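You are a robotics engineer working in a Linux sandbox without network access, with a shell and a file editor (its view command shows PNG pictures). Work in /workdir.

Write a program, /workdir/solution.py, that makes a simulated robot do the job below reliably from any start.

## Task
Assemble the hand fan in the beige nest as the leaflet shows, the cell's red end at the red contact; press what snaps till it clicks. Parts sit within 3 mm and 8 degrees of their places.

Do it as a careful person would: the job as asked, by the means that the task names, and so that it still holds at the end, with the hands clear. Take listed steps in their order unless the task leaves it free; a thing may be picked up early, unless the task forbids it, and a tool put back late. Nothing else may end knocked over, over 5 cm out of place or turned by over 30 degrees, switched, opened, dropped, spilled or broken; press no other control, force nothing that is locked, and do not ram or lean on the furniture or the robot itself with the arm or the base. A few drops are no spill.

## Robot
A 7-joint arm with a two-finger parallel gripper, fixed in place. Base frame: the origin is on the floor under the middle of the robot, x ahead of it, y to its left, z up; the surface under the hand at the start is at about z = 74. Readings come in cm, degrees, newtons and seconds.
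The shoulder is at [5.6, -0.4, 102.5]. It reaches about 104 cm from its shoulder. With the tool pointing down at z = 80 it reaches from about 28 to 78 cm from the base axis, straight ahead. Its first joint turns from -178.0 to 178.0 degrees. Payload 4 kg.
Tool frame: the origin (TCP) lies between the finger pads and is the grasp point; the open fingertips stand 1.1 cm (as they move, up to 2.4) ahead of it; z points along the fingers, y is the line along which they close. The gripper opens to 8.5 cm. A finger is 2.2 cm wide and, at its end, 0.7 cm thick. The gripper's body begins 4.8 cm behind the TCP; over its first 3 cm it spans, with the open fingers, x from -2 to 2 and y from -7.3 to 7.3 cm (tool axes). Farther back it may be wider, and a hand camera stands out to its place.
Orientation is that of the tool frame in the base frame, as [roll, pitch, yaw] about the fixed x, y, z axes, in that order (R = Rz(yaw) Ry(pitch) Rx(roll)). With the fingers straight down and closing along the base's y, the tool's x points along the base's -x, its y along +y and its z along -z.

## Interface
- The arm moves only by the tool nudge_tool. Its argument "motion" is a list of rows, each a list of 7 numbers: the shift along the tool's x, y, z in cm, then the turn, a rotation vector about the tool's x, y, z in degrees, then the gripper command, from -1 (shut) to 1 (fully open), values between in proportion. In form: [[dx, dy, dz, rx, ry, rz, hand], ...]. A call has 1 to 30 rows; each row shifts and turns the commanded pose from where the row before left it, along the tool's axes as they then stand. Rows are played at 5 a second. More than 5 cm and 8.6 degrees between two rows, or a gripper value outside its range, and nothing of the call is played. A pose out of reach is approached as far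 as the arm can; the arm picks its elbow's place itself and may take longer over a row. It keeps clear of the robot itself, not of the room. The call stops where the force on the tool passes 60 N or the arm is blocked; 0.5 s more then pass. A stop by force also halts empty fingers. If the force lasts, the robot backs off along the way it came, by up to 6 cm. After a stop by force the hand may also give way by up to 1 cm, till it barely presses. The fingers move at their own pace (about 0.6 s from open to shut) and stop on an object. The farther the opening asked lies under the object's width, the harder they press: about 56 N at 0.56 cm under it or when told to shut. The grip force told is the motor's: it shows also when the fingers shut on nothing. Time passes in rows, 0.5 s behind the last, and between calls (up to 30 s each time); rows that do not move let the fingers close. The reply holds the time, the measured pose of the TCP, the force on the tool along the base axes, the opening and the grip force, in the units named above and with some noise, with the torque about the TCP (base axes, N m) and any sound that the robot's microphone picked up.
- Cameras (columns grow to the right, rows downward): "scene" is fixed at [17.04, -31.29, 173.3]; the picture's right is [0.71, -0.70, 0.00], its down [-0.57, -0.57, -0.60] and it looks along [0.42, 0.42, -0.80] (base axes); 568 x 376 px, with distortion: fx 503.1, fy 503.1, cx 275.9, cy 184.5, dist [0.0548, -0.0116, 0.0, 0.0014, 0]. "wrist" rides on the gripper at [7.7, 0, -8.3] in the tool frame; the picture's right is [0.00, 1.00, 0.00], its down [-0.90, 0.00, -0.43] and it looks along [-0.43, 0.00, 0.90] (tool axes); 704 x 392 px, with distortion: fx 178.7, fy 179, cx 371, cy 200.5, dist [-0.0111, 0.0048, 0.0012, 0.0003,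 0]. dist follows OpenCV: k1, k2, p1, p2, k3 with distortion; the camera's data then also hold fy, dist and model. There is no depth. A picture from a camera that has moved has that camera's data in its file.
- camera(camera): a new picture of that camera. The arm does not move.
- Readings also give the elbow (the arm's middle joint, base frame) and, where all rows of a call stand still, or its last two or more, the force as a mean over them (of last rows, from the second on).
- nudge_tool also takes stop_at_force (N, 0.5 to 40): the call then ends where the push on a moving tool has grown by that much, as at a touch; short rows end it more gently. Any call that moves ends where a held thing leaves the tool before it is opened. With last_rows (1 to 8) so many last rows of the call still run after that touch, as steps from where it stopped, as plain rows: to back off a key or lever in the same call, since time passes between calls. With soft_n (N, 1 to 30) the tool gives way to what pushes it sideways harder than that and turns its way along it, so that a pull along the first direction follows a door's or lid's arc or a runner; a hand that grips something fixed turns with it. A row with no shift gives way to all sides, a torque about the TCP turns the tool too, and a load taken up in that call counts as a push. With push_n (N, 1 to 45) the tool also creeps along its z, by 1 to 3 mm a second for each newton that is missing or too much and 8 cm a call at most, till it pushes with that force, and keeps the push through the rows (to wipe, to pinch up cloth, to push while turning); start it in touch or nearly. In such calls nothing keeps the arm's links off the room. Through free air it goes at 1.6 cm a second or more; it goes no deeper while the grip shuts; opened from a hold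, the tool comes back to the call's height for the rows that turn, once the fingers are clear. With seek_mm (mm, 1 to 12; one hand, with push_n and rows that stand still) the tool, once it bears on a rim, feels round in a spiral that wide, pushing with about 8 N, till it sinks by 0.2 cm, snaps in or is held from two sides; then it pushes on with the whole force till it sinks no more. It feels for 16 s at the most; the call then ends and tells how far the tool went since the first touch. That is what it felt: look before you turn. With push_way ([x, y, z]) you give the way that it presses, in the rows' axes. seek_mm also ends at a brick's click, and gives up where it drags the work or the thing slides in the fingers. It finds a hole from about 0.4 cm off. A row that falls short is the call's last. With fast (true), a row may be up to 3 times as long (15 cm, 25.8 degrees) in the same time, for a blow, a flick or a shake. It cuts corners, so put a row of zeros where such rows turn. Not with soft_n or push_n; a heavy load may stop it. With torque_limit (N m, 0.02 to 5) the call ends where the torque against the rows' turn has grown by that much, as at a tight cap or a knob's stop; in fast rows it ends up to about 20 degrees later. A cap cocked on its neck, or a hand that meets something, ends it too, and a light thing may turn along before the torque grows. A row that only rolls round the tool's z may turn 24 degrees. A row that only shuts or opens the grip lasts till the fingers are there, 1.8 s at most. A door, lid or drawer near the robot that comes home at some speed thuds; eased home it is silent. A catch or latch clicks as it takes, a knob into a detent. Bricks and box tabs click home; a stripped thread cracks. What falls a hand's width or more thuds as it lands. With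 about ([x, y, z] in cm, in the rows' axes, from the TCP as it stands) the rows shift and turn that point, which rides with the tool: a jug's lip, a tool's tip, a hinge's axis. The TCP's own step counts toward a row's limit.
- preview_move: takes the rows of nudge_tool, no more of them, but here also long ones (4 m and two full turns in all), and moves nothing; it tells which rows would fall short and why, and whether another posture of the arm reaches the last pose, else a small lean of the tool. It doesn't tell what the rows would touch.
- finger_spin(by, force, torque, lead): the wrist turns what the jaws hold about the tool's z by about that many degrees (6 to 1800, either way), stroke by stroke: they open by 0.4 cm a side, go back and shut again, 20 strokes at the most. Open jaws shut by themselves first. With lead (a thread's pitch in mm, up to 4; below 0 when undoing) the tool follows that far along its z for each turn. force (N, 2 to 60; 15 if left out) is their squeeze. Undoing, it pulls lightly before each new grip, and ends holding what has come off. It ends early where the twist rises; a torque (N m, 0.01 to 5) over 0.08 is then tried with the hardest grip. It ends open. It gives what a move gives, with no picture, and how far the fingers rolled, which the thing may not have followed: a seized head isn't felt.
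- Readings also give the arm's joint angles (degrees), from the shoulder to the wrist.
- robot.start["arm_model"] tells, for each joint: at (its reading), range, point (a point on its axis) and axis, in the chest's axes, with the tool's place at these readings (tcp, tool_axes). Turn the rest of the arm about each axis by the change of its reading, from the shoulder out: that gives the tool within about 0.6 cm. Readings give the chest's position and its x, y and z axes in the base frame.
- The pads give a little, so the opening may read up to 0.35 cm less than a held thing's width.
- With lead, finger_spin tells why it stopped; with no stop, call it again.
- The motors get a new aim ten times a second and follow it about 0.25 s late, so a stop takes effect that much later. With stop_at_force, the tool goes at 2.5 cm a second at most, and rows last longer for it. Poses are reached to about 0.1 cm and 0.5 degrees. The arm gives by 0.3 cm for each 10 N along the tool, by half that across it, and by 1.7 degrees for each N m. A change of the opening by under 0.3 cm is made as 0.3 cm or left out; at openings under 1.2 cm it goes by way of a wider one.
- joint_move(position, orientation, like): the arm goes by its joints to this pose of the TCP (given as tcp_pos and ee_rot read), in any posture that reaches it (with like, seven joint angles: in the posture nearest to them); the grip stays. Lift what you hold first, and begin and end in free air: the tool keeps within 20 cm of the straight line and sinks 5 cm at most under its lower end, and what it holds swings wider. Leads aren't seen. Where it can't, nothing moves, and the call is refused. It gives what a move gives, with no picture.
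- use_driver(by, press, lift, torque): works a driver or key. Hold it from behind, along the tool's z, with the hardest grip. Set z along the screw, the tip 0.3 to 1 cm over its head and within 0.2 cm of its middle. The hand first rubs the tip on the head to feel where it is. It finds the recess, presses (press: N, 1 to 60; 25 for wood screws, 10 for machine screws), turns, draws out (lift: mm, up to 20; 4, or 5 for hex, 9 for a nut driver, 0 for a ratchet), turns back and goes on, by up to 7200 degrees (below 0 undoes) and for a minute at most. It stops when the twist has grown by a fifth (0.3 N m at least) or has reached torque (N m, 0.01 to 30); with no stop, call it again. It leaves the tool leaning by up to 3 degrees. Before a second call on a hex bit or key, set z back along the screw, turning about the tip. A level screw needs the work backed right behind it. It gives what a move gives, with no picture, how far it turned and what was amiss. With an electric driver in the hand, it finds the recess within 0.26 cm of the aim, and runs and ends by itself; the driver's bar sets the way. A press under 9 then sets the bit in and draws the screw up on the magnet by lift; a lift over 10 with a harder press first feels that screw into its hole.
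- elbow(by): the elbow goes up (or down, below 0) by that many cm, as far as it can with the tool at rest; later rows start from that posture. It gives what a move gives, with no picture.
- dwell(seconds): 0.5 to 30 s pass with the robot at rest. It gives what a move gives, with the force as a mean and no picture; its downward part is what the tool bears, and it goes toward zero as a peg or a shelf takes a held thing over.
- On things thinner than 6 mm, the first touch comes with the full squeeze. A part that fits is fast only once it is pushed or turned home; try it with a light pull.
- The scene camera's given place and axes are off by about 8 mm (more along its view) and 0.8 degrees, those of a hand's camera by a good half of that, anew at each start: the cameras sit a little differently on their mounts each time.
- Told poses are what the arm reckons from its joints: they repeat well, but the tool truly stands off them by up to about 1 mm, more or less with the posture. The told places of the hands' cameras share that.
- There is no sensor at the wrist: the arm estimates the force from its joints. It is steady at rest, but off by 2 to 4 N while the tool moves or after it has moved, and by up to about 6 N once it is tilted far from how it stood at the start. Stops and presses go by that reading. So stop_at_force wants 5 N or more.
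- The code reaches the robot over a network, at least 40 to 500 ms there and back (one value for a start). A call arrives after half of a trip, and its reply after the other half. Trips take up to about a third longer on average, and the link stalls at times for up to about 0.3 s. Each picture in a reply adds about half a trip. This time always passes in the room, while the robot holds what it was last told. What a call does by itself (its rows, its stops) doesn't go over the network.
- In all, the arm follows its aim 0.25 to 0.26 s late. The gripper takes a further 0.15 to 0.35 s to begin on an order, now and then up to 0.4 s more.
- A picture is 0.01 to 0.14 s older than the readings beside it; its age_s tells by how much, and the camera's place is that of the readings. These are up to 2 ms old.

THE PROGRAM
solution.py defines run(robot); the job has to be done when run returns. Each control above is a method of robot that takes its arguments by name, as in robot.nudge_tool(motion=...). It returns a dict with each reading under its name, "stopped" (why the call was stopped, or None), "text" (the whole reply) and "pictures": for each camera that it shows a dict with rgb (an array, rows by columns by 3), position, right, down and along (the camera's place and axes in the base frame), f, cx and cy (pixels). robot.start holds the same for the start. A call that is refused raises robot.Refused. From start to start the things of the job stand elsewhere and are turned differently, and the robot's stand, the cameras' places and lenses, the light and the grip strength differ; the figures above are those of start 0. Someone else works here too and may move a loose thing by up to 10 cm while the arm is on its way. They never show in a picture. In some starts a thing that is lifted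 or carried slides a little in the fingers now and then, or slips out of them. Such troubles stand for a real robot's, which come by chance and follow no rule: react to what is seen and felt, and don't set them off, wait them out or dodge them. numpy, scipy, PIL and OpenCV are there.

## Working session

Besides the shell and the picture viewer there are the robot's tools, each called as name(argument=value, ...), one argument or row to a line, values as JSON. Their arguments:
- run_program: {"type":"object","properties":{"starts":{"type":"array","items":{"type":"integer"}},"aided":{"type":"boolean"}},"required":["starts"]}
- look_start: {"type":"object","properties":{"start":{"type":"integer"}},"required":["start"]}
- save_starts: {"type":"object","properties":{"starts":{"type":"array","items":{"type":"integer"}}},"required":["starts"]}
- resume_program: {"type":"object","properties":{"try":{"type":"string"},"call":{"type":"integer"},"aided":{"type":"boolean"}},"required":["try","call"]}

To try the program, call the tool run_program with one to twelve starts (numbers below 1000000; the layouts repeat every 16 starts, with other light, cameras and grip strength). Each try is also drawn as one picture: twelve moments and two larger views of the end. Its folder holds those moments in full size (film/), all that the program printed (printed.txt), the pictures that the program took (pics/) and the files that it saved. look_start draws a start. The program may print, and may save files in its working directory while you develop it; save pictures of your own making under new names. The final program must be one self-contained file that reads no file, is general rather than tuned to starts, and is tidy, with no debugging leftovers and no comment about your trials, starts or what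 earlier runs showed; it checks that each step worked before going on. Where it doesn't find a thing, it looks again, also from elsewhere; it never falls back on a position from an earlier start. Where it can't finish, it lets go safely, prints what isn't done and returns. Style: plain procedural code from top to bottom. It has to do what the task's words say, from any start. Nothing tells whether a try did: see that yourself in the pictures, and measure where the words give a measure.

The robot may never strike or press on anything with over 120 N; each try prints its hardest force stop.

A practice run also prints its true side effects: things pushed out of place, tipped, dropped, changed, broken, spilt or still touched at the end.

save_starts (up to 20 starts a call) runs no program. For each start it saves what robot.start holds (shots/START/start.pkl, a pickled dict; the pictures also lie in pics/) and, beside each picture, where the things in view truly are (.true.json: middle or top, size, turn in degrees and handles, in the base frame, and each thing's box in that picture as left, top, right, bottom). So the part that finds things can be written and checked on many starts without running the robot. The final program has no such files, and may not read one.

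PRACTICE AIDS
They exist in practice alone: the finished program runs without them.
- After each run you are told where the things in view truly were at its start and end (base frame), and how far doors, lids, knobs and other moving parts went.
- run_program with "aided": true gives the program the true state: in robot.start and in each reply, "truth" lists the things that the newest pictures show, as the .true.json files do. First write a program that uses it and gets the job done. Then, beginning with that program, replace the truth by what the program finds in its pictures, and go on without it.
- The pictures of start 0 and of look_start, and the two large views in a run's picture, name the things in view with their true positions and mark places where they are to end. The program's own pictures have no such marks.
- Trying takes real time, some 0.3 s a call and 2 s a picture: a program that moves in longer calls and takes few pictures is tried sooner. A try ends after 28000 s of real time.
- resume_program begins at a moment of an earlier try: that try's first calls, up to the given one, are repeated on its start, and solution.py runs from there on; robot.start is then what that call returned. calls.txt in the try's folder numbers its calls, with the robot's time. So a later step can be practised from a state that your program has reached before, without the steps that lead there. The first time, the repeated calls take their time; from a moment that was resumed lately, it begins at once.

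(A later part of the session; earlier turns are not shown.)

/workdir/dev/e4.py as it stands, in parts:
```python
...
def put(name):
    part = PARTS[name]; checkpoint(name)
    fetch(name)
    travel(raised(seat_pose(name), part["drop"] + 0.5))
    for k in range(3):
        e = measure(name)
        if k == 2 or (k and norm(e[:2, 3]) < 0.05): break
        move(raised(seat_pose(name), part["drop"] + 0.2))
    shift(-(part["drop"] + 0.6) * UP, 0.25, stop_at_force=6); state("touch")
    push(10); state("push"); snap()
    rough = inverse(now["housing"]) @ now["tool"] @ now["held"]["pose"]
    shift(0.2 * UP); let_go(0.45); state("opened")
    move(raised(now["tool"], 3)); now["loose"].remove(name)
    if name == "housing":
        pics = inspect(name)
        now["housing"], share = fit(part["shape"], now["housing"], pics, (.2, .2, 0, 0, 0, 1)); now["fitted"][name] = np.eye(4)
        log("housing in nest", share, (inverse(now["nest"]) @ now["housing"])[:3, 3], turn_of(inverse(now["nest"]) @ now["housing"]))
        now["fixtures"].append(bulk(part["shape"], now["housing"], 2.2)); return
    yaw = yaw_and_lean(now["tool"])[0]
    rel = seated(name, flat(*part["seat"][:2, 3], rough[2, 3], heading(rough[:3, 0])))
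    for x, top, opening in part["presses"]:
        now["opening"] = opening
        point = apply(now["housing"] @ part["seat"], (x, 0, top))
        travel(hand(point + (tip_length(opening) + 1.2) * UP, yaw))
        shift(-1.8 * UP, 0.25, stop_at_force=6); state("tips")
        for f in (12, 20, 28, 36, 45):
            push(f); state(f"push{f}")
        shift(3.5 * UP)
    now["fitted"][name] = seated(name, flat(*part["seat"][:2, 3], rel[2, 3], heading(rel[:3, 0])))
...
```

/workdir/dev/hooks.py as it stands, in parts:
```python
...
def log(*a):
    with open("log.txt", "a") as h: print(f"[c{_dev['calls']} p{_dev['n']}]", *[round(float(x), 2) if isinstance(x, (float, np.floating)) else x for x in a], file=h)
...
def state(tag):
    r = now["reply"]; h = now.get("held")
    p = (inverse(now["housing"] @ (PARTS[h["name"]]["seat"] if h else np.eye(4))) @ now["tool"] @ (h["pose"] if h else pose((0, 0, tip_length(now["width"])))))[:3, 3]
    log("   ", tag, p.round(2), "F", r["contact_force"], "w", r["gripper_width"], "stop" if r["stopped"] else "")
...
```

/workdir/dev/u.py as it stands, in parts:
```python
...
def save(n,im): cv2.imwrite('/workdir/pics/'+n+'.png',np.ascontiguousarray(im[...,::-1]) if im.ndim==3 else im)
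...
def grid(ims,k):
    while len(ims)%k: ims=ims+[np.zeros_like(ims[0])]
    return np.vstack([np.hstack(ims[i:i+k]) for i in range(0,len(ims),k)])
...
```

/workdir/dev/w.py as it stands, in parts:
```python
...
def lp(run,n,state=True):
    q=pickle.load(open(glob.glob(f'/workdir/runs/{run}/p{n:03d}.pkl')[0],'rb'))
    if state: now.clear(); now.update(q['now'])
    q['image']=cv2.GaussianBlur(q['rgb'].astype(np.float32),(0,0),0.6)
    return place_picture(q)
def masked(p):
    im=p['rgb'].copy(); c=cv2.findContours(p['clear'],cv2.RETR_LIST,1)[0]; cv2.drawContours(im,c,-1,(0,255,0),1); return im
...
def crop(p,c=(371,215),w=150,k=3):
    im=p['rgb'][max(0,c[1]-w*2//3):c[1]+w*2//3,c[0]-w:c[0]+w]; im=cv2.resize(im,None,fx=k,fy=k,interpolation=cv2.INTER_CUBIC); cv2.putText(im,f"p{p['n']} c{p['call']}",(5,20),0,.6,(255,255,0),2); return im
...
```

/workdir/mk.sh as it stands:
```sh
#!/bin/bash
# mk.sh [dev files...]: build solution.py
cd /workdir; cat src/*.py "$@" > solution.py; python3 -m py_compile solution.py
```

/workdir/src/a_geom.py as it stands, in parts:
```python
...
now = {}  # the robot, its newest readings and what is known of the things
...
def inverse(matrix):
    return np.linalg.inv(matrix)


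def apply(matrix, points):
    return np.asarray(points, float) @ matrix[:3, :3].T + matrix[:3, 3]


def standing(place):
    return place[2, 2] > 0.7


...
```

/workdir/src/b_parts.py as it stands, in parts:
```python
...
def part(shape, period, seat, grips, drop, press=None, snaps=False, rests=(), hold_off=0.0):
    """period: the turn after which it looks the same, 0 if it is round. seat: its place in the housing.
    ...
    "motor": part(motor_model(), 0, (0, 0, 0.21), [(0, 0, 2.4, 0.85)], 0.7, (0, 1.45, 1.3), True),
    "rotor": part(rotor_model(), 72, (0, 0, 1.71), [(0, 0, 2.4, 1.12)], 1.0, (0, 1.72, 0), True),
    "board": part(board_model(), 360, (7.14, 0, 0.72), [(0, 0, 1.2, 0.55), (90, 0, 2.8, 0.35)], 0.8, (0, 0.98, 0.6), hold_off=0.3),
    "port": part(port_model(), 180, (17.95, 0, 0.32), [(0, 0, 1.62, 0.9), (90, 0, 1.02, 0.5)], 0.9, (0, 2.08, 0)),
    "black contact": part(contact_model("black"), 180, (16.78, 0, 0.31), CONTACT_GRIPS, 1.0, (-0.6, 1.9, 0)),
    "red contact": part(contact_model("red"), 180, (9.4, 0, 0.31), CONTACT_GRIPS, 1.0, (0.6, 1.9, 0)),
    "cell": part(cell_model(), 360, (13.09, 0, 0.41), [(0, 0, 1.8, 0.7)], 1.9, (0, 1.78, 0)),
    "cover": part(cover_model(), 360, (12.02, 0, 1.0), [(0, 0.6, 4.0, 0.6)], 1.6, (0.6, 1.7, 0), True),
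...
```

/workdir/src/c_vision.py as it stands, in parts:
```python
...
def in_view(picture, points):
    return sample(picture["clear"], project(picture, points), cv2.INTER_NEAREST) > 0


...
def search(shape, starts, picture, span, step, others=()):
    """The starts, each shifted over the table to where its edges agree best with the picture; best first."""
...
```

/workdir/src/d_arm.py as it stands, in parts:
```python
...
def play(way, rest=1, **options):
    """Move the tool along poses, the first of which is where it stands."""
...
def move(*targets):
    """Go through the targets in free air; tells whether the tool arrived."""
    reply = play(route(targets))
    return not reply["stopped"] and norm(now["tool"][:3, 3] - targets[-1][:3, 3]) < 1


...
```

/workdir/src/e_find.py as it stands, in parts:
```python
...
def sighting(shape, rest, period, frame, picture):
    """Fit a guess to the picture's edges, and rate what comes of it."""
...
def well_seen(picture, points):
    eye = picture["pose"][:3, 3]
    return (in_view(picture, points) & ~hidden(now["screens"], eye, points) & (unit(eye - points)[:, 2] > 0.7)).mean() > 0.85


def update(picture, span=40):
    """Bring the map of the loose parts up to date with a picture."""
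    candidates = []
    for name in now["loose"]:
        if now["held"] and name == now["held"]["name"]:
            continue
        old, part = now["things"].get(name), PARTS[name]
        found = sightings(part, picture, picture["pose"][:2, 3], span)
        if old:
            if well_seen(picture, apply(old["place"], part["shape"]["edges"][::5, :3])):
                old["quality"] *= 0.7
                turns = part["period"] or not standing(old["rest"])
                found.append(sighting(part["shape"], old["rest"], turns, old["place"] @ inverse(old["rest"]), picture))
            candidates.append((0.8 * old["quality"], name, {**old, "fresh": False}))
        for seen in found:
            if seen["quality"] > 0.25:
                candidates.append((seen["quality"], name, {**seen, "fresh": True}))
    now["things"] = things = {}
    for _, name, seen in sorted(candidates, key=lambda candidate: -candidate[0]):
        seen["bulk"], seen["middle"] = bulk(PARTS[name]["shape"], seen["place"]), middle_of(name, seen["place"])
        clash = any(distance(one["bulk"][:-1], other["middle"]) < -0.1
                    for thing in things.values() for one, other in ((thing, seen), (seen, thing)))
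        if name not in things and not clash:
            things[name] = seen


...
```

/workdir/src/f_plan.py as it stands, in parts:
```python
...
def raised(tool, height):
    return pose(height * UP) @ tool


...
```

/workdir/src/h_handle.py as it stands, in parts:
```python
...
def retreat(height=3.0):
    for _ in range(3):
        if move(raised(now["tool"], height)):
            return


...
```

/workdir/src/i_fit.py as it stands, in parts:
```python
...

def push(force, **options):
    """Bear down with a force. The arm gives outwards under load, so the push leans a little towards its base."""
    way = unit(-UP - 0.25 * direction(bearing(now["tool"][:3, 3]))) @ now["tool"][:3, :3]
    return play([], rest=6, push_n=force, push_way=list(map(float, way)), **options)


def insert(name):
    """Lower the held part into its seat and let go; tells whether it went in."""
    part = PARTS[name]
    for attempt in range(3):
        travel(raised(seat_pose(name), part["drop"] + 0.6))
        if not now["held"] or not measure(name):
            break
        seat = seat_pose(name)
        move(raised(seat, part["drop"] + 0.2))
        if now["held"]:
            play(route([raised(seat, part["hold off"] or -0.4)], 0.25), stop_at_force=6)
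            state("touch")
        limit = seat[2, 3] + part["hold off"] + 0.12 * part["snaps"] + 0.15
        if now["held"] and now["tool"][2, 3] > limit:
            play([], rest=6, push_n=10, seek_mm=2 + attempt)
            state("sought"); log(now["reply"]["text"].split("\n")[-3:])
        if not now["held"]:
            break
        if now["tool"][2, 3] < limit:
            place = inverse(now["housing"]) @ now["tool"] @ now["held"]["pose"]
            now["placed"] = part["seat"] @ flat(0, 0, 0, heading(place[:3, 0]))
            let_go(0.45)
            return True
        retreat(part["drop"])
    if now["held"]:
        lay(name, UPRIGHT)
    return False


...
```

```bash
cd /workdir; echo "--16"; tail -n 9 runs/015_start16/log.txt | cut -c1-200; for s in 17 19; do echo "--$s"; head -n 12 runs/015_start$s/log.txt | cut -c1-260; done; echo "--18"; grep -n "=====" runs/015_start18/log.txt; sed -n '/===== board/,$p' runs/015_start18/log.txt | head -40 | cut -c1-200
```

```text
--16
[c97 p27] pressed 0.14 -0.01 26 [-4.1, 2.5, 27.1] True
[c101 p28] SEATED rotor 0.96 0.67 [-0.015 -0.007] 1.02 housing [0.114 0.132] -0.19 TRUE [-0.25 -0.08] foot -0.0 yaw 3.0 tilt 0
[c101 p28] ===== board
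[c103 p29] seen board (True, 0.76, array([40.158, -7.423, 74.927]), array([-0.11 ,  0.049,  0.   ])) TRUE [40.1, -7.4] foot 74.0 yaw 159.0 tilt 0
[c105 p29] take True 2.12 -21.01 [-0. -0.] miss 0.07
[c107 p30] gripped 1.2 46.3 0.74 [0.065 0.006] [0.072 0.07  2.947] [0.  0.  0.4]
[c109 p31]   held 0.8 [-0.064 -0.021] -0.1 base 0.79 [ 0.042 -0.035] -0.13 err [ 0.13 -0.01  1.46] TRUE [-0.03 -0.14] foot 1.4 yaw -90.0 tilt 0
[c111 p31]     touch [-0.03 -0.03  0.19] F [0.5, 5.1, -1.1] w 1.2 
[c117 p31] pressed 0.55 0.55 0 [0.0, 1.9, 0.0] False
--17
[c29 p13] survey True [0.37517954610744036, 0.6658068214388077] [53.774 -3.924 74.   ] -89.87 {'cell': 0.9, 'port': 0.9, 'cover': 0.9, 'rotor': 0.85, 'grille': 0.84, 'housing': 0.82, 'red contact': 0.82, 'board': 0.79, 'motor': 0.77, 'black contact': 0.71, 'ca
[c29 p13] ===== housing
[c31 p14] seen housing (False, 0.82, array([39.136, 23.485, 75.725]), array([0., 0., 0.])) TRUE [39.1, 23.3] foot 74.0 yaw 139.0 tilt 0
[c34 p15] look for housing 0.71
[c37 p16] seen housing (False, 0.71, array([39.052, 23.362, 75.725]), array([0., 0., 0.])) TRUE [39.1, 23.3] foot 74.0 yaw 139.0 tilt 0
[c40 p17] look for housing 0.74
[c43 p18] seen housing (False, 0.74, array([39.013, 23.392, 75.725]), array([0., 0., 0.])) TRUE [39.1, 23.3] foot 74.0 yaw 139.0 tilt 0
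[c46 p19] look for housing 0.71
[c49 p20] seen housing (False, 0.71, array([39.022, 23.365, 75.725]), array([0., 0., 0.])) TRUE [39.1, 23.3] foot 74.0 yaw 139.0 tilt 0
[c52 p21] look for housing 0.71
[c55 p22] seen housing (False, 0.71, array([39.028, 23.37 , 75.725]), array([0., 0., 0.])) TRUE [39.1, 23.3] foot 74.0 yaw 139.0 tilt 0
[c58 p23] look for housing 0.71
--19
[c30 p13] survey True [0.6574154379878577, 0.3644778709864044] [53.895 10.992 74.   ] -89.94 {'rotor': 0.89, 'motor': 0.8, 'knob': 0.77, 'cover': 0.77, 'black contact': 0.75, 'red contact': 0.57, 'grille': 0.67, 'board': 0.67, 'cap': 0.67, 'housing': 0.62, 'ce
[c30 p13] ===== housing
[c33 p14] seen housing (False, 0.62, array([49.41 , 53.249, 75.725]), array([0., 0., 0.])) TRUE [49.4, 53.2] foot 74.0 yaw 63.0 tilt 0
[c35 p15] look for housing 0.73
[c37 p16] seen housing (False, 0.73, array([49.436, 53.269, 75.725]), array([0., 0., 0.])) TRUE [49.4, 53.2] foot 74.0 yaw 63.0 tilt 0
[c39 p17] look for housing 0.76
[c41 p18] seen housing (False, 0.76, array([49.446, 53.264, 75.725]), array([0., 0., 0.])) TRUE [49.4, 53.2] foot 74.0 yaw 63.0 tilt 0
[c43 p19] look for housing 0.68
[c45 p20] seen housing (False, 0.68, array([49.624, 53.146, 75.725]), array([0., 0., 0.])) TRUE [49.4, 53.2] foot 74.0 yaw 63.0 tilt 0
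[c47 p21] look for housing 0.74
[c49 p22] seen housing (False, 0.74, array([49.436, 53.247, 75.725]), array([0., 0., 0.])) TRUE [49.4, 53.2] foot 74.0 yaw 63.0 tilt 0
[c51 p23] look for housing 0.76
--18
2:[c30 p13] ===== housing
9:[c45 p17] ===== motor
18:[c67 p21] ===== rotor
27:[c91 p25] ===== board
40:[c123 p32] ===== port
[c91 p25] ===== board
[c93 p26] seen board (True, 0.7, array([ 66.244, -41.724,  74.927]), array([ 0.007, -0.241,  0.   ])) TRUE [66.4, -41.6] foot 74.0 yaw -132.0 tilt 0
[c95 p26] take False 1.93 -42.14 [ 5.932 -5.367] miss 0.07
[c97 p27] gripped 2.81 30.0 0.63 [-0.052  0.082] [-0.313  0.049  2.74 ] [ 0.   0.  -0.1]
[c97 p27] lay at [ 55.759 -36.443  74.   ] -36.0 [ 6.252 -4.694]
[c100 p28] laid [ 0.01 -0.1  -0.14]
[c104 p29] seen board (True, 0.74, array([ 55.852, -36.493,  74.928]), array([ 0.093, -0.05 ,  0.   ])) TRUE [55.9, -36.4] foot 74.0 yaw -126.0 tilt 0
[c107 p29] take True 1.94 -125.81 [-0.  0.] miss 0.03
[c109 p30] gripped 1.21 41.4 0.71 [0.092 0.05 ] [0.069 0.02  2.91 ] [ 0.   0.  -0.3]
[c111 p31]   held 0.62 [-0.08  -0.021] 0.2 base 0.52 [ 0.022 -0.014] -0.03 err [-0.08  0.01  1.55] TRUE [-0.19  0.1 ] foot 1.5 yaw -89.0 tilt 0
[c113 p31]     touch [0.03 0.   0.33] F [-0.1, 1.4, -1.6] w 1.21 
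[c120 p31] pressed -0.02 -0.03 10 [0.4, 0.4, 8.2] False
[c123 p32] SEATED board 0.76 0.73 [ 0.013 -0.004] 0.5 housing [0.128 0.031] 0.12 TRUE [-0.11  0.15] foot -0.0 yaw -90.0 tilt 0
[c123 p32] ===== port
[c125 p33] seen port (True, 0.9, array([ 62.066, -35.14 ,  75.01 ]), array([0.005, 0.026, 0.   ])) TRUE [62.2, -35.1] foot 74.0 yaw 147.0 tilt 0
[c127 p33] take True 2.48 -32.59 [-0. -0.] miss 0.08
[c129 p34] gripped 1.6 32.2 0.81 [-0.012  0.011] [-0.079  0.061  3.269] [ 0.   0.  -0.1]
[c132 p35]   held 0.87 [-0.002  0.006] 0.01 base 0.64 [-0.042  0.004] 0.18 err [ 0.07 -0.16  1.43] TRUE [-0.08 -0.05] foot 1.4 yaw -90.0 tilt 0
[c134 p35]     touch [0.03 0.01 0.23] F [-1.5, 1.6, -0.5] w 1.6 stop
[c135 p35]     sought [0.07 0.01 0.2 ] F [-3.6, 0.3, 6.1] w 1.6 
[c135 p35] ['the tool went since the first touch: [0.01, -0.01, -0.01]', 'chest position: [-0.03, -0.0, 102.47]', 'chest axes: [[1.0, 0.0, 0.0002], [0.0, 1.0, 0.0], [-0.0002, 0.0, 1.0]]']
[c138 p36]   held 0.85 [-0.002  0.003] -0.0 base 0.66 [-0.06  -0.012] 0.08 err [0.07 0.02 1.5 ] TRUE [-0.02  0.03] foot 1.5 yaw -90.0 tilt 0
[c140 p36]     touch [0.02 0.02 0.23] F [-0.5, 0.9, 1.2] w 1.6 stop
[c141 p36]       !! stopped in row 6: it sank and bears again, or is held from two sides; the commanded pose is now the measured one
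[c141 p36]     sought [ 0.23 -0.19  0.24] F [-1.5, 1.0, -0.8] w 1.6 stop
[c141 p36] ['chest position: [-0.01, -0.0, 102.47]', 'chest axes: [[1.0, 0.0, 0.0], [0.0, 1.0, 0.0], [0.0, 0.0, 1.0]]', 'stopped in row 6: it sank and bears again, or is held from two sides; the comma
[c144 p37]   held 0.81 [-0.008  0.005] -0.04 base 0.69 [ 0.106 -0.061] -0.1 err [-0.06  0.05  1.45] TRUE [-0.22  0.03] foot 1.4 yaw -90.0 tilt 0
[c146 p37]     touch [-0.05  0.05  0.2 ] F [-1.2, 1.9, -1.3] w 1.6 stop
[c147 p37]     sought [-0.11 -0.1   0.21] F [6.8, -4.2, 7.7] w 1.6 
[c147 p37] ['the tool went since the first touch: [-0.23, 0.09, 0.01]', 'chest position: [-0.01, -0.01, 102.47]', 'chest axes: [[1.0, 0.0, 0.0], [0.0, 1.0, 0.0001], [0.0, -0.0001, 1.0]]']
[c148 p37] lay at [42.77  -7.901 74.   ] -12.0 [-0.034  0.36 ]
[c151 p38] laid [ 0.05 -0.01  0.  ]
[c155 p39] seen port (True, 0.97, array([42.871, -7.872, 75.01 ]), array([0.101, 0.029, 0.   ])) TRUE [43.0, -7.8] foot 74.0 yaw 168.0 tilt 0
[c157 p39] take True 2.08 -11.44 [-0. -0.] miss 0.07
[c159 p40] gripped 1.6 32.3 0.89 [-0.087  0.058] [-0.07   0.039  3.33 ] [0.  0.  0.1]
[c161 p41]   held 0.91 [ 0.005 -0.017] 0.01 base 0.31 [ 0.006 -0.014] -0.2 err [-0.03  0.03  1.57] TRUE [-0.13  0.1 ] foot 1.5 yaw -90.0 tilt 0
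[c163 p41]     touch [ 0.01 -0.03  0.91] F [-0.6, 1.1, 1.3] w 1.6 stop
[c164 p41]       !! stopped in row 6: it sank and bears again, or is held from two sides; the commanded pose is now the measured one
[c164 p41]     sought [0.07 0.06 0.18] F [-1.4, 1.5, 0.1] w 1.6 stop
[c164 p41] ['chest position: [-0.01, -0.0, 102.47]', 'chest axes: [[1.0, 0.0, 0.0], [0.0, 1.0, 0.0], [0.0, 0.0, 1.0]]', 'stopped in row 6: it sank and bears again, or is held from two sides; the comma
```

```bash
cd /workdir && cat > /tmp/a.py <<'E'
exec(open('/workdir/dev/w.py').read())
ims=[]
for n in (35,36,37,38,39,40,41):
    p=lp('015_start18',n); t=p['truth']['fan housing']; print(n,p['call'],t['centre'],t['yaw'],t['tilt'],t['call'])
for r,n in (('015_start18',35),('015_start18',37),('015_start18',41),('015_start18',32),('015_start16',31)): ims.append(crop(lp(r,n),(371,225),100,3))
ims.append(cv2.resize(masked(lp('015_start17',14))[:,77:665],(600,400)))
save('t',grid([cv2.resize(i,(600,400)) for i in ims],3))
E
python3 /tmp/a.py; sed -n '/^#114 /,/^#117 /p' runs/015_start16/replies.txt | grep "^#\|tcp_pos\|width\|contact"; sed -n '/^#147 /,/^#150 /p' runs/015_start18/replies.txt | grep "^#\|tcp_pos\|width\|contact"
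```

```text
35 132 [53.9, 0.9, 76.7] -90.0 0 132
36 138 [53.8, 0.9, 76.7] -90.0 0 138
37 144 [53.7, 0.8, 76.7] -90.0 0 144
38 150 [53.4, 1.0, 77.2] -93.0 2 150
39 155 [53.4, 1.0, 77.2] -93.0 2 155
40 159 [53.4, 1.0, 77.2] -93.0 2 159
41 161 [53.4, 1.0, 77.2] -93.0 3 161
#114 nudge_tool {'motion': 2}
tcp_pos: [58.91, 15.65, 82.28]
contact_force: [-0.6, 2.5, -0.6]
gripper_width: 1.6
#115 nudge_tool {'motion': 3}
tcp_pos: [58.91, 15.64, 82.27]
contact_force: [-1.0, 2.6, -0.6]
gripper_width: 0.63
#116 nudge_tool {'motion': 2}
tcp_pos: [58.77, 15.67, 80.44]
contact_force: [-1.4, 2.4, -1.5]
gripper_width: 0.63
#117 nudge_tool {'motion': 8, 'stop_at_force': 6}
#147 nudge_tool {'motion': 6, 'push_n': 10, 'seek_mm': 4}
tcp_pos: [53.65, -9.96, 78.97]
contact_force: [6.8, -4.2, 7.7]
gripper_width: 1.6
#148 nudge_tool {'motion': 2}
tcp_pos: [53.63, -9.93, 79.36]
contact_force: [8.6, -3.2, -4.4]
gripper_width: 1.6
#149 nudge_tool {'motion': 17}
tcp_pos: [42.29, -7.45, 80.87]
contact_force: [-0.7, -0.5, -0.8]
gripper_width: 1.6
#151 nudge_tool {'motion': 13, 'stop_at_force': 5}
tcp_pos: [42.99, -7.83, 77.27]
contact_force: [-1.9, 2.1, 0.5]
gripper_width: 1.6
#152 nudge_tool {'motion': 3}
tcp_pos: [43.01, -7.84, 77.27]
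contact_force: [-1.8, 1.9, -0.2]
gripper_width: 2.81
#153 nudge_tool {'motion': 2}
tcp_pos: [42.97, -7.8, 80.34]
contact_force: [-1.2, 0.5, -2.0]
gripper_width: 2.81
#154 nudge_tool {'motion': 5}
tcp_pos: [35.34, -6.26, 83.24]
contact_force: [1.8, 0.3, 0.3]
gripper_width: 2.81
#156 nudge_tool {'motion': 5}
tcp_pos: [43.01, -7.8, 80.22]
contact_force: [-0.5, 1.0, -0.6]
gripper_width: 2.81
#157 nudge_tool {'motion': 4, 'stop_at_force': 8}
tcp_pos: [42.97, -7.82, 77.33]
contact_force: [0.3, 0.8, -0.4]
gripper_width: 2.81
#158 nudge_tool {'motion': 3}
tcp_pos: [42.98, -7.83, 77.32]
contact_force: [0.0, 1.1, -0.4]
gripper_width: 1.6
#160 nudge_tool {'motion': 17}
tcp_pos: [53.8, -10.05, 80.35]
contact_force: [-0.2, 0.3, -1.5]
gripper_width: 1.6
#162 nudge_tool {'motion': 2}
tcp_pos: [53.67, -10.02, 79.99]
contact_force: [0.0, 1.4, 0.3]
gripper_width: 1.6
#163 nudge_tool {'motion': 8, 'stop_at_force': 6}
tcp_pos: [53.7, -10.08, 79.73]
contact_force: [-0.6, 1.1, 1.3]
gripper_width: 1.6
#164 nudge_tool {'motion': 6, 'push_n': 10, 'seek_mm': 2}
tcp_pos: [53.8, -10.13, 79.0]
contact_force: [-1.4, 1.5, 0.1]
gripper_width: 1.6
#165 nudge_tool {'motion': 2}
tcp_pos: [53.8, -10.13, 79.82]
contact_force: [-0.9, 0.2, -0.9]
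gripper_width: 1.6
#166 nudge_tool {'motion': 4}
tcp_pos: [53.69, -10.08, 80.34]
contact_force: [-1.8, 0.9, -0.3]
gripper_width: 1.6
#168 nudge_tool {'motion': 2}
tcp_pos: [53.66, -10.12, 79.91]
contact_force: [-1.3, 1.0, -0.4]
gripper_width: 1.6
#169 nudge_tool {'motion': 7, 'stop_at_force': 6}
tcp_pos: [53.69, -10.08, 78.98]
contact_force: [-0.7, 2.6, 0.8]
gripper_width: 1.6
#170 nudge_tool {'motion': 6, 'push_n': 10, 'seek_mm': 3}
tcp_pos: [53.62, -10.08, 78.98]
contact_force: [1.8, 1.6, 6.9]
gripper_width: 1.6
#171 nudge_tool {'motion': 2}
tcp_pos: [53.19, -10.05, 79.43]
contact_force: [0.5, -0.5, -0.5]
gripper_width: 1.6
#172 nudge_tool {'motion': 4}
tcp_pos: [53.61, -10.08, 80.33]
contact_force: [-0.9, -0.1, -0.3]
gripper_width: 1.6
#174 nudge_tool {'motion': 2}
tcp_pos: [53.71, -10.16, 79.91]
contact_force: [-0.5, 1.7, -0.4]
gripper_width: 1.6
#175 nudge_tool {'motion': 7, 'stop_at_force': 6}
tcp_pos: [53.69, -10.11, 78.97]
contact_force: [-0.8, 2.3, 0.0]
gripper_width: 1.6
#176 nudge_tool {'motion': 6, 'push_n': 10, 'seek_mm': 4}
tcp_pos: [53.85, -10.23, 78.99]
contact_force: [-1.1, 1.3, -1.1]
gripper_width: 1.6
#177 nudge_tool {'motion': 2}
tcp_pos: [53.84, -10.27, 79.9]
contact_force: [0.5, 0.0, -1.6]
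gripper_width: 1.6
#178 nudge_tool {'motion': 19}
tcp_pos: [45.97, -17.75, 80.74]
contact_force: [0.2, 1.0, -1.8]
gripper_width: 1.6
#180 nudge_tool {'motion': 13, 'stop_at_force': 5}
tcp_pos: [46.0, -17.84, 77.31]
contact_force: [-2.5, 1.3, 0.6]
gripper_width: 1.6
#181 nudge_tool {'motion': 3}
tcp_pos: [46.0, -17.84, 77.31]
contact_force: [-2.4, 1.3, 0.3]
gripper_width: 2.81
#182 nudge_tool {'motion': 2}
tcp_pos: [46.02, -17.89, 80.36]
contact_force: [-0.2, -0.2, -1.0]
gripper_width: 2.81
#183 nudge_tool {'motion': 5}
tcp_pos: [38.76, -14.74, 83.18]
contact_force: [-0.2, 0.8, 0.7]
gripper_width: 2.81
#185 nudge_tool {'motion': 5}
tcp_pos: [46.0, -17.91, 80.28]
contact_force: [-0.6, 2.1, -1.1]
gripper_width: 2.81
#186 nudge_tool {'motion': 5, 'stop_at_force': 8}
tcp_pos: [45.95, -17.81, 77.25]
contact_force: [0.1, 1.0, -1.9]
gripper_width: 2.81
#187 nudge_tool {'motion': 3}
tcp_pos: [45.94, -17.82, 77.26]
contact_force: [0.2, 0.9, -1.9]
gripper_width: 1.6
#189 nudge_tool {'motion': 19}
tcp_pos: [53.83, -10.21, 80.23]
contact_force: [0.2, 1.5, -1.8]
gripper_width: 1.6
#191 nudge_tool {'motion': 2}
tcp_pos: [53.65, -10.07, 79.91]
contact_force: [1.3, 1.6, -1.3]
gripper_width: 1.6
#192 nudge_tool {'motion': 8, 'stop_at_force': 6}
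tcp_pos: [53.74, -10.06, 78.98]
contact_force: [0.5, 0.8, 0.1]
gripper_width: 1.6
#193 nudge_tool {'motion': 6, 'push_n': 10, 'seek_mm': 2}
tcp_pos: [53.89, -10.07, 78.97]
contact_force: [-2.8, 0.1, 7.4]
gripper_width: 1.6
#194 nudge_tool {'motion': 2}
tcp_pos: [53.95, -9.86, 79.42]
contact_force: [-1.2, 0.2, -1.5]
gripper_width: 1.6
#195 nudge_tool {'motion': 4}
tcp_pos: [53.6, -10.11, 80.31]
contact_force: [-0.4, 2.8, -0.9]
gripper_width: 1.6
#197 nudge_tool {'motion': 2}
tcp_pos: [53.76, -10.02, 79.83]
contact_force: [-0.2, 2.8, 0.2]
gripper_width: 1.6
#198 nudge_tool {'motion': 7, 'stop_at_force': 6}
tcp_pos: [53.72, -10.04, 78.98]
contact_force: [-0.5, 0.6, -0.1]
gripper_width: 1.6
#199 nudge_tool {'motion': 6, 'push_n': 10, 'seek_mm': 3}
tcp_pos: [53.63, -10.28, 79.0]
contact_force: [0.7, 0.9, 0.8]
gripper_width: 1.6
#200 nudge_tool {'motion': 2}
tcp_pos: [53.66, -10.27, 79.89]
contact_force: [0.1, 1.2, -0.1]
gripper_width: 1.6
#201 nudge_tool {'motion': 4}
tcp_pos: [53.69, -10.01, 80.23]
contact_force: [-0.7, 0.9, -0.5]
gripper_width: 1.6
#203 nudge_tool {'motion': 2}
tcp_pos: [53.64, -10.1, 79.88]
contact_force: [0.5, 1.6, -0.5]
gripper_width: 1.6
#204 nudge_tool {'motion': 8, 'stop_at_force': 6}
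tcp_pos: [53.69, -10.12, 78.98]
contact_force: [0.1, 1.4, -0.2]
gripper_width: 1.6
#205 nudge_tool {'motion': 6, 'push_n': 10, 'seek_mm': 4}
tcp_pos: [53.66, -10.05, 78.97]
contact_force: [3.8, 1.1, 8.7]
gripper_width: 1.6
#206 nudge_tool {'motion': 2}
tcp_pos: [53.62, -10.09, 79.28]
contact_force: [6.3, -1.7, -1.5]
gripper_width: 1.6
#207 nudge_tool {'motion': 19}
tcp_pos: [45.43, -17.6, 80.76]
contact_force: [-1.2, 1.2, -0.6]
gripper_width: 1.6
#209 nudge_tool {'motion': 13, 'stop_at_force': 5}
tcp_pos: [45.89, -17.79, 77.29]
contact_force: [-1.5, 1.0, 0.5]
gripper_width: 1.6
#210 nudge_tool {'motion': 3}
tcp_pos: [45.9, -17.79, 77.29]
contact_force: [-1.3, 1.1, 0.1]
gripper_width: 2.81
#211 nudge_tool {'motion': 2}
tcp_pos: [45.89, -17.82, 80.3]
contact_force: [-2.2, 1.0, -0.6]
gripper_width: 2.81
#212 nudge_tool {'motion': 5}
tcp_pos: [38.81, -14.66, 83.24]
contact_force: [-0.7, 1.1, -0.1]
gripper_width: 2.81
#214 nudge_tool {'motion': 5}
tcp_pos: [45.98, -17.84, 80.3]
contact_force: [-1.8, 1.4, -0.2]
gripper_width: 2.81
#215 nudge_tool {'motion': 5, 'stop_at_force': 8}
tcp_pos: [45.93, -17.85, 77.24]
contact_force: [0.2, 1.1, -0.3]
gripper_width: 2.81
#216 nudge_tool {'motion': 3}
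tcp_pos: [45.94, -17.85, 77.27]
contact_force: [0.2, 1.1, -0.4]
gripper_width: 1.6
#218 nudge_tool {'motion': 19}
tcp_pos: [53.64, -10.02, 80.26]
contact_force: [-1.9, 1.7, 2.0]
gripper_width: 1.6
#220 nudge_tool {'motion': 2}
tcp_pos: [53.65, -10.05, 79.95]
contact_force: [-1.6, 1.4, 1.9]
gripper_width: 1.6
#221 nudge_tool {'motion': 8, 'stop_at_force': 6}
tcp_pos: [53.67, -10.07, 79.67]
contact_force: [-1.2, 1.1, 3.0]
gripper_width: 1.6
#222 nudge_tool {'motion': 6, 'push_n': 10, 'seek_mm': 2}
tcp_pos: [53.71, -9.95, 78.96]
contact_force: [0.0, -0.6, -0.6]
gripper_width: 1.6
#223 nudge_tool {'motion': 2}
tcp_pos: [53.71, -9.98, 79.81]
contact_force: [-1.5, 1.5, -0.5]
gripper_width: 1.6
#224 nudge_tool {'motion': 4}
tcp_pos: [53.62, -10.03, 80.29]
contact_force: [-1.3, 0.6, 0.5]
gripper_width: 1.6
#226 nudge_tool {'motion': 2}
tcp_pos: [53.64, -10.06, 79.95]
contact_force: [-1.2, -0.2, 0.4]
gripper_width: 1.6
#227 nudge_tool {'motion': 8, 'stop_at_force': 6}
tcp_pos: [53.7, -10.08, 78.96]
contact_force: [0.0, 1.5, 2.0]
gripper_width: 1.6
#228 nudge_tool {'motion': 6, 'push_n': 10, 'seek_mm': 3}
tcp_pos: [53.84, -10.24, 78.97]
contact_force: [-1.0, 4.0, 7.0]
gripper_width: 1.6
#229 nudge_tool {'motion': 2}
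tcp_pos: [53.65, -10.45, 79.49]
contact_force: [-1.1, 0.0, -1.5]
gripper_width: 1.6
#230 nudge_tool {'motion': 4}
tcp_pos: [53.65, -10.09, 80.25]
contact_force: [-1.5, -0.1, -0.3]
gripper_width: 1.6
#232 nudge_tool {'motion': 2}
tcp_pos: [53.68, -9.95, 79.86]
contact_force: [-1.1, -0.1, -0.5]
gripper_width: 1.6
#233 nudge_tool {'motion': 7, 'stop_at_force': 6}
tcp_pos: [53.8, -9.93, 79.39]
contact_force: [-1.3, 0.4, -0.6]
gripper_width: 1.6
#234 nudge_tool {'motion': 6, 'push_n': 10, 'seek_mm': 4}
tcp_pos: [53.89, -10.2, 78.98]
contact_force: [-1.0, 2.6, 6.8]
gripper_width: 1.6
#235 nudge_tool {'motion': 2}
tcp_pos: [53.71, -10.27, 79.58]
contact_force: [-1.4, 1.1, -0.4]
gripper_width: 1.6
#236 nudge_tool {'motion': 19}
tcp_pos: [45.97, -17.82, 80.78]
contact_force: [-1.4, 0.8, -1.1]
gripper_width: 1.6
#238 nudge_tool {'motion': 13, 'stop_at_force': 5}
tcp_pos: [45.98, -17.79, 77.28]
contact_force: [-1.6, 2.4, -0.2]
gripper_width: 1.6
#239 nudge_tool {'motion': 3}
tcp_pos: [45.98, -17.79, 77.28]
contact_force: [-1.5, 2.3, -0.6]
gripper_width: 2.81
#240 nudge_tool {'motion': 2}
tcp_pos: [46.03, -17.82, 80.3]
contact_force: [-0.7, 2.0, -1.8]
gripper_width: 2.81
#241 nudge_tool {'motion': 5}
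tcp_pos: [38.76, -14.65, 83.26]
contact_force: [-0.2, 2.6, -1.8]
gripper_width: 2.81
#243 nudge_tool {'motion': 5}
tcp_pos: [46.01, -17.82, 80.25]
contact_force: [0.8, 0.7, -0.5]
gripper_width: 2.81
#244 nudge_tool {'motion': 4, 'stop_at_force': 8}
tcp_pos: [46.04, -17.75, 77.3]
contact_force: [1.2, 0.2, -0.3]
gripper_width: 2.81
#245 nudge_tool {'motion': 3}
tcp_pos: [46.04, -17.75, 77.31]
contact_force: [1.5, 0.1, -0.5]
gripper_width: 1.6
#247 nudge_tool {'motion': 19}
tcp_pos: [53.69, -9.96, 80.27]
contact_force: [0.1, 0.7, -0.7]
gripper_width: 1.6
#249 nudge_tool {'motion': 2}
tcp_pos: [53.74, -10.02, 79.93]
contact_force: [-0.2, 0.7, -0.3]
gripper_width: 1.6
#250 nudge_tool {'motion': 8, 'stop_at_force': 6}
tcp_pos: [53.75, -10.02, 78.98]
contact_force: [-1.6, 0.8, 0.0]
gripper_width: 1.6
#251 nudge_tool {'motion': 6, 'push_n': 10, 'seek_mm': 2}
tcp_pos: [53.87, -10.01, 78.98]
contact_force: [-2.9, 2.7, 7.3]
gripper_width: 1.6
#252 nudge_tool {'motion': 2}
tcp_pos: [53.72, -10.12, 79.47]
contact_force: [-1.1, 0.9, 0.1]
gripper_width: 1.6
#253 nudge_tool {'motion': 4}
tcp_pos: [53.77, -9.99, 80.23]
contact_force: [-2.6, 0.3, -0.7]
gripper_width: 1.6
#255 nudge_tool {'motion': 2}
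tcp_pos: [53.74, -9.92, 79.94]
contact_force: [-3.1, 0.4, -1.1]
gripper_width: 1.6
#256 nudge_tool {'motion': 8, 'stop_at_force': 6}
tcp_pos: [53.79, -9.97, 78.98]
contact_force: [-0.2, 0.6, 0.3]
gripper_width: 1.6
#257 nudge_tool {'motion': 6, 'push_n': 10, 'seek_mm': 3}
tcp_pos: [53.66, -10.18, 79.0]
contact_force: [-1.6, 0.7, -0.4]
gripper_width: 1.6
#258 nudge_tool {'motion': 2}
tcp_pos: [53.63, -10.22, 79.87]
contact_force: [-1.8, 0.6, -1.9]
gripper_width: 1.6
#259 nudge_tool {'motion': 4}
tcp_pos: [53.8, -9.91, 80.31]
contact_force: [-0.4, -0.3, -1.5]
gripper_width: 1.6
#261 nudge_tool {'motion': 2}
tcp_pos: [53.7, -9.93, 79.86]
contact_force: [-1.3, -0.6, -1.4]
gripper_width: 1.6
#262 nudge_tool {'motion': 7, 'stop_at_force': 6}
tcp_pos: [53.67, -9.99, 78.98]
contact_force: [-1.8, 0.0, -0.9]
gripper_width: 1.6
#263 nudge_tool {'motion': 6, 'push_n': 10, 'seek_mm': 4}
tcp_pos: [53.84, -9.95, 78.95]
contact_force: [-4.4, -10.0, 6.6]
gripper_width: 1.6
#264 nudge_tool {'motion': 2}
tcp_pos: [53.88, -9.89, 79.43]
contact_force: [-1.9, -9.5, -1.7]
gripper_width: 1.6
#265 nudge_tool {'motion': 17}
tcp_pos: [43.17, -7.06, 80.75]
contact_force: [-0.7, 1.0, -0.7]
gripper_width: 1.87
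#267 nudge_tool {'motion': 13, 'stop_at_force': 5}
tcp_pos: [42.86, -7.84, 77.61]
contact_force: [-0.7, 1.0, -0.5]
gripper_width: 1.87
#268 nudge_tool {'motion': 3}
tcp_pos: [42.86, -7.84, 77.66]
contact_force: [-0.8, 0.5, -0.4]
gripper_width: 3.11
#269 nudge_tool {'motion': 2}
tcp_pos: [42.9, -7.83, 80.65]
contact_force: [-0.4, 0.1, -1.6]
gripper_width: 3.11
#270 nudge_tool {'motion': 5}
tcp_pos: [35.35, -6.23, 83.22]
contact_force: [-1.0, 0.7, -1.2]
gripper_width: 2.81
#272 nudge_tool {'motion': 10}
tcp_pos: [41.82, -7.68, 80.27]
contact_force: [-0.2, 1.9, -2.1]
gripper_width: 2.81
#273 nudge_tool {'motion': 5, 'stop_at_force': 8}
tcp_pos: [41.85, -7.72, 77.3]
contact_force: [0.0, 1.5, -1.7]
gripper_width: 2.81
#274 nudge_tool {'motion': 3}
tcp_pos: [41.82, -7.71, 77.3]
contact_force: [0.0, 1.4, -1.6]
gripper_width: 1.6
#276 nudge_tool {'motion': 11}
tcp_pos: [53.72, -10.05, 80.28]
contact_force: [-1.6, 1.2, 0.0]
gripper_width: 1.6
#278 nudge_tool {'motion': 2}
tcp_pos: [53.7, -10.0, 79.92]
contact_force: [-1.0, 0.9, -0.7]
gripper_width: 1.6
#279 nudge_tool {'motion': 8, 'stop_at_force': 6}
tcp_pos: [53.71, -10.11, 78.49]
contact_force: [-0.9, 0.0, 1.9]
gripper_width: 1.6
#280 nudge_tool {'motion': 3}
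tcp_pos: [53.73, -10.08, 78.39]
contact_force: [-0.3, -0.1, -0.9]
gripper_width: 2.09
#281 nudge_tool {'motion': 2}
tcp_pos: [53.72, -10.04, 81.42]
contact_force: [-1.1, -0.1, -0.7]
gripper_width: 2.09
#282 nudge_tool {'motion': 2}
tcp_pos: [53.7, -10.12, 82.9]
contact_force: [-1.4, 2.9, -1.5]
gripper_width: 2.09
#283 nudge_tool {'motion': 3}
tcp_pos: [53.71, -10.13, 82.9]
contact_force: [-1.4, 2.9, -1.5]
gripper_width: 0.0
#284 nudge_tool {'motion': 2}
tcp_pos: [53.79, -10.04, 81.14]
contact_force: [-0.7, 3.1, -0.9]
gripper_width: 0.0
#285 nudge_tool {'motion': 8, 'stop_at_force': 6}
tcp_pos: [53.6, -10.09, 79.68]
contact_force: [-0.6, 1.3, -0.5]
gripper_width: 0.0
#286 nudge_tool {'motion': 6, 'push_n': 10, 'push_way': [0.05781825967163448, -0.23334524520505112, 0.9706735009202311]}
tcp_pos: [53.63, -10.09, 79.65]
contact_force: [-0.5, 1.5, 11.4]
gripper_width: 0.0
#287 nudge_tool {'motion': 2}
tcp_pos: [53.53, -10.02, 82.49]
contact_force: [-0.8, 0.8, -0.7]
gripper_width: 0.0
#288 nudge_tool {'motion': 4}
tcp_pos: [53.5, -10.06, 92.48]
contact_force: [0.6, 0.7, -2.0]
gripper_width: 8.51
```

View /workdir/pics/t.png

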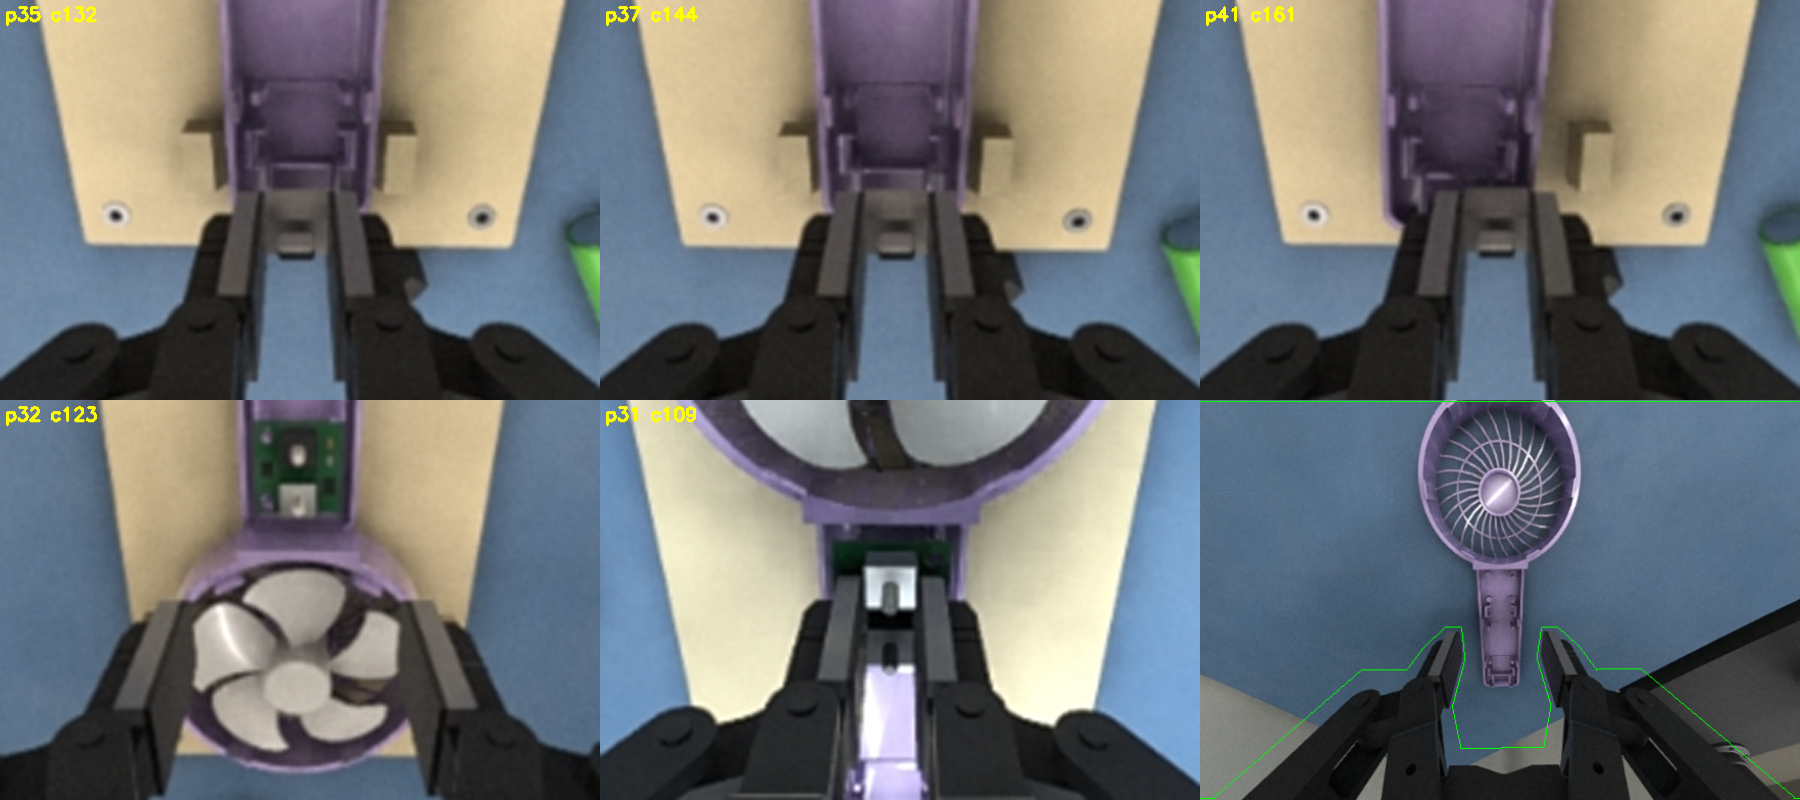

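```bash
cd /workdir && cat > dev/ed.py <<'E'
def sub(f,a,b):
    f='/workdir/'+f; s=open(f).read(); assert a in s,(f,a); open(f,'w').write(s.replace(a,b))
def cut(f,a,b,new):
    f='/workdir/'+f; s=open(f).read(); i=s.index(a); j=s.index(b,i) if b else len(s); open(f,'w').write(s[:i]+new+s[j:])
E
python3 - <<'E'
exec(open('dev/ed.py').read())
f='src/b_parts.py'
sub(f,'(0, 0.98, 0.6), hold_off=0.3)','(0, 0.98, 0.85), hold_off=0.3)')
sub(f,'0.9, (0, 2.08, 0))','1.3, (0, 2.08, 0), hold_off=0.45)')
sub(f,'(-0.6, 1.9, 0))','(-0.6, 1.9, 0), hold_off=0.25)'); sub(f,'(0.6, 1.9, 0))','(0.6, 1.9, 0), hold_off=0.25)')
sub(f,'(0, 1.78, 0))','(0, 1.78, 0), hold_off=0.3)'); sub(f,'2.4, 1.12)','2.4, 1.18)')
f='src/e_find.py'
cut(f,'            if well_seen(picture','            candidates.append((0.8','''            points = apply(old["place"], part["shape"]["edges"][::5, :3])
            if well_seen(picture, points):
                old["quality"] *= 0.7
            if in_view(picture, points).mean() > 0.6:
                turns = part["period"] or not standing(old["rest"])
                found.append(sighting(part["shape"], old["rest"], turns, old["place"] @ inverse(old["rest"]), picture))
''')
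f='src/i_fit.py'
sub(f,'''            play([], rest=6, push_n=10, seek_mm=2 + attempt)
            state("sought"); log(now["reply"]["text"].split("\\n")[-3:])
''','''            push(10)
            state("!! nudged")
''')
sub(f,'        retreat(part["drop"])\n','        move(raised(seat, part["drop"] + 0.6))\n')
sub(f,'for attempt in range(3)','for _ in range(3)')
sub(f,'def push(force, **options)','def push(force)'); sub(f,', **options)',')')
E
cat > dev/s.py <<'E'
"""summary of a batch: s.py NNN [-v]"""
import sys,glob,re,numpy as np
def nums(t): return [float(x) for x in re.findall(r'-?\d+\.?\d*(?:e-?\d+)?',t)]
S={}
for d in sorted(glob.glob(f'/workdir/runs/{sys.argv[1]}_*'),key=lambda d:int(d.split('start')[1])):
    L=open(d+'/log.txt').read().split('\n'); part=None; out=[]; takes={}
    for l in L:
        b=l.split('] ',1)[-1]; odd=False; add=lambda k,v:S.setdefault((k,part),[]).append(v)
        if '=====' in l: part=b[6:]; continue
        if '!!' in l and 'heard: snap' not in l: odd=True
        if b.startswith('look for'): odd=True
        if b.startswith('survey') and 'True' not in b: odd=True
        if b.startswith('seen'):
            m=re.search(r'\((True|False), ([\d.]+).*array\(\[([^\]]*)\]\)\)',b)
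            odd=not m or m[1]=='False' or float(m[2])<0.4 or np.hypot(*nums(m[3])[:2])>1
        if b.startswith('take'): takes[part]=takes.get(part,0)+1; odd=nums(b)[-1]>0.25
        if b.startswith('gripped'):
            v=nums(b); add('grip w,share,dx,dy',[v[0],*v[2:5]]); odd=v[2]<0.45 or abs(v[3])>0.2
        if b.startswith('  held'):
            v=nums(b); add('held share,dx,dy,dyaw',v[:4]); odd=v[0]<0.4 or np.hypot(v[1],v[2])>0.12
        if b.startswith('    touch'): v=nums(b); add('touch',v[:3])
        if b.startswith('laid'): v=nums(b); odd=abs(v[2])>0.25
        if b.startswith('pressed'): v=nums(b); add('press',v[:4]); odd=abs(v[1])>0.13 or v[2]>44
        if b.startswith('SEATED'):
            v=nums(b); add('seat share,base,dx,dy',v[:4]); odd=v[0]<0.45 or np.hypot(v[2],v[3])>0.2
        if odd: out.append(f'  {part}: '+re.sub(r'array|\s(?=\s)','',l)[:175])
    print(d.split('/')[-1],open(d+'/printed.txt').read().strip()[-110:],'| takes',{k:v for k,v in takes.items() if v>1+(k in('key','knob','grille'))*2}); print(*out[:int(sys.argv[3]) if len(sys.argv)>3 else 10],sep='\n',end='\n' if out else '')
if '-v' in sys.argv:
    np.set_printoptions(precision=2,suppress=True,linewidth=200)
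    for k in sorted({k for k,_ in S}):
        print(k)
        for (kk,p),v in S.items():
            if kk==k: print(f'   {p[:7]:7} n{len(v)}',np.mean(v,0),np.std(v,0))
E
./mk.sh dev/hooks.py
```

```text
(no output)
```

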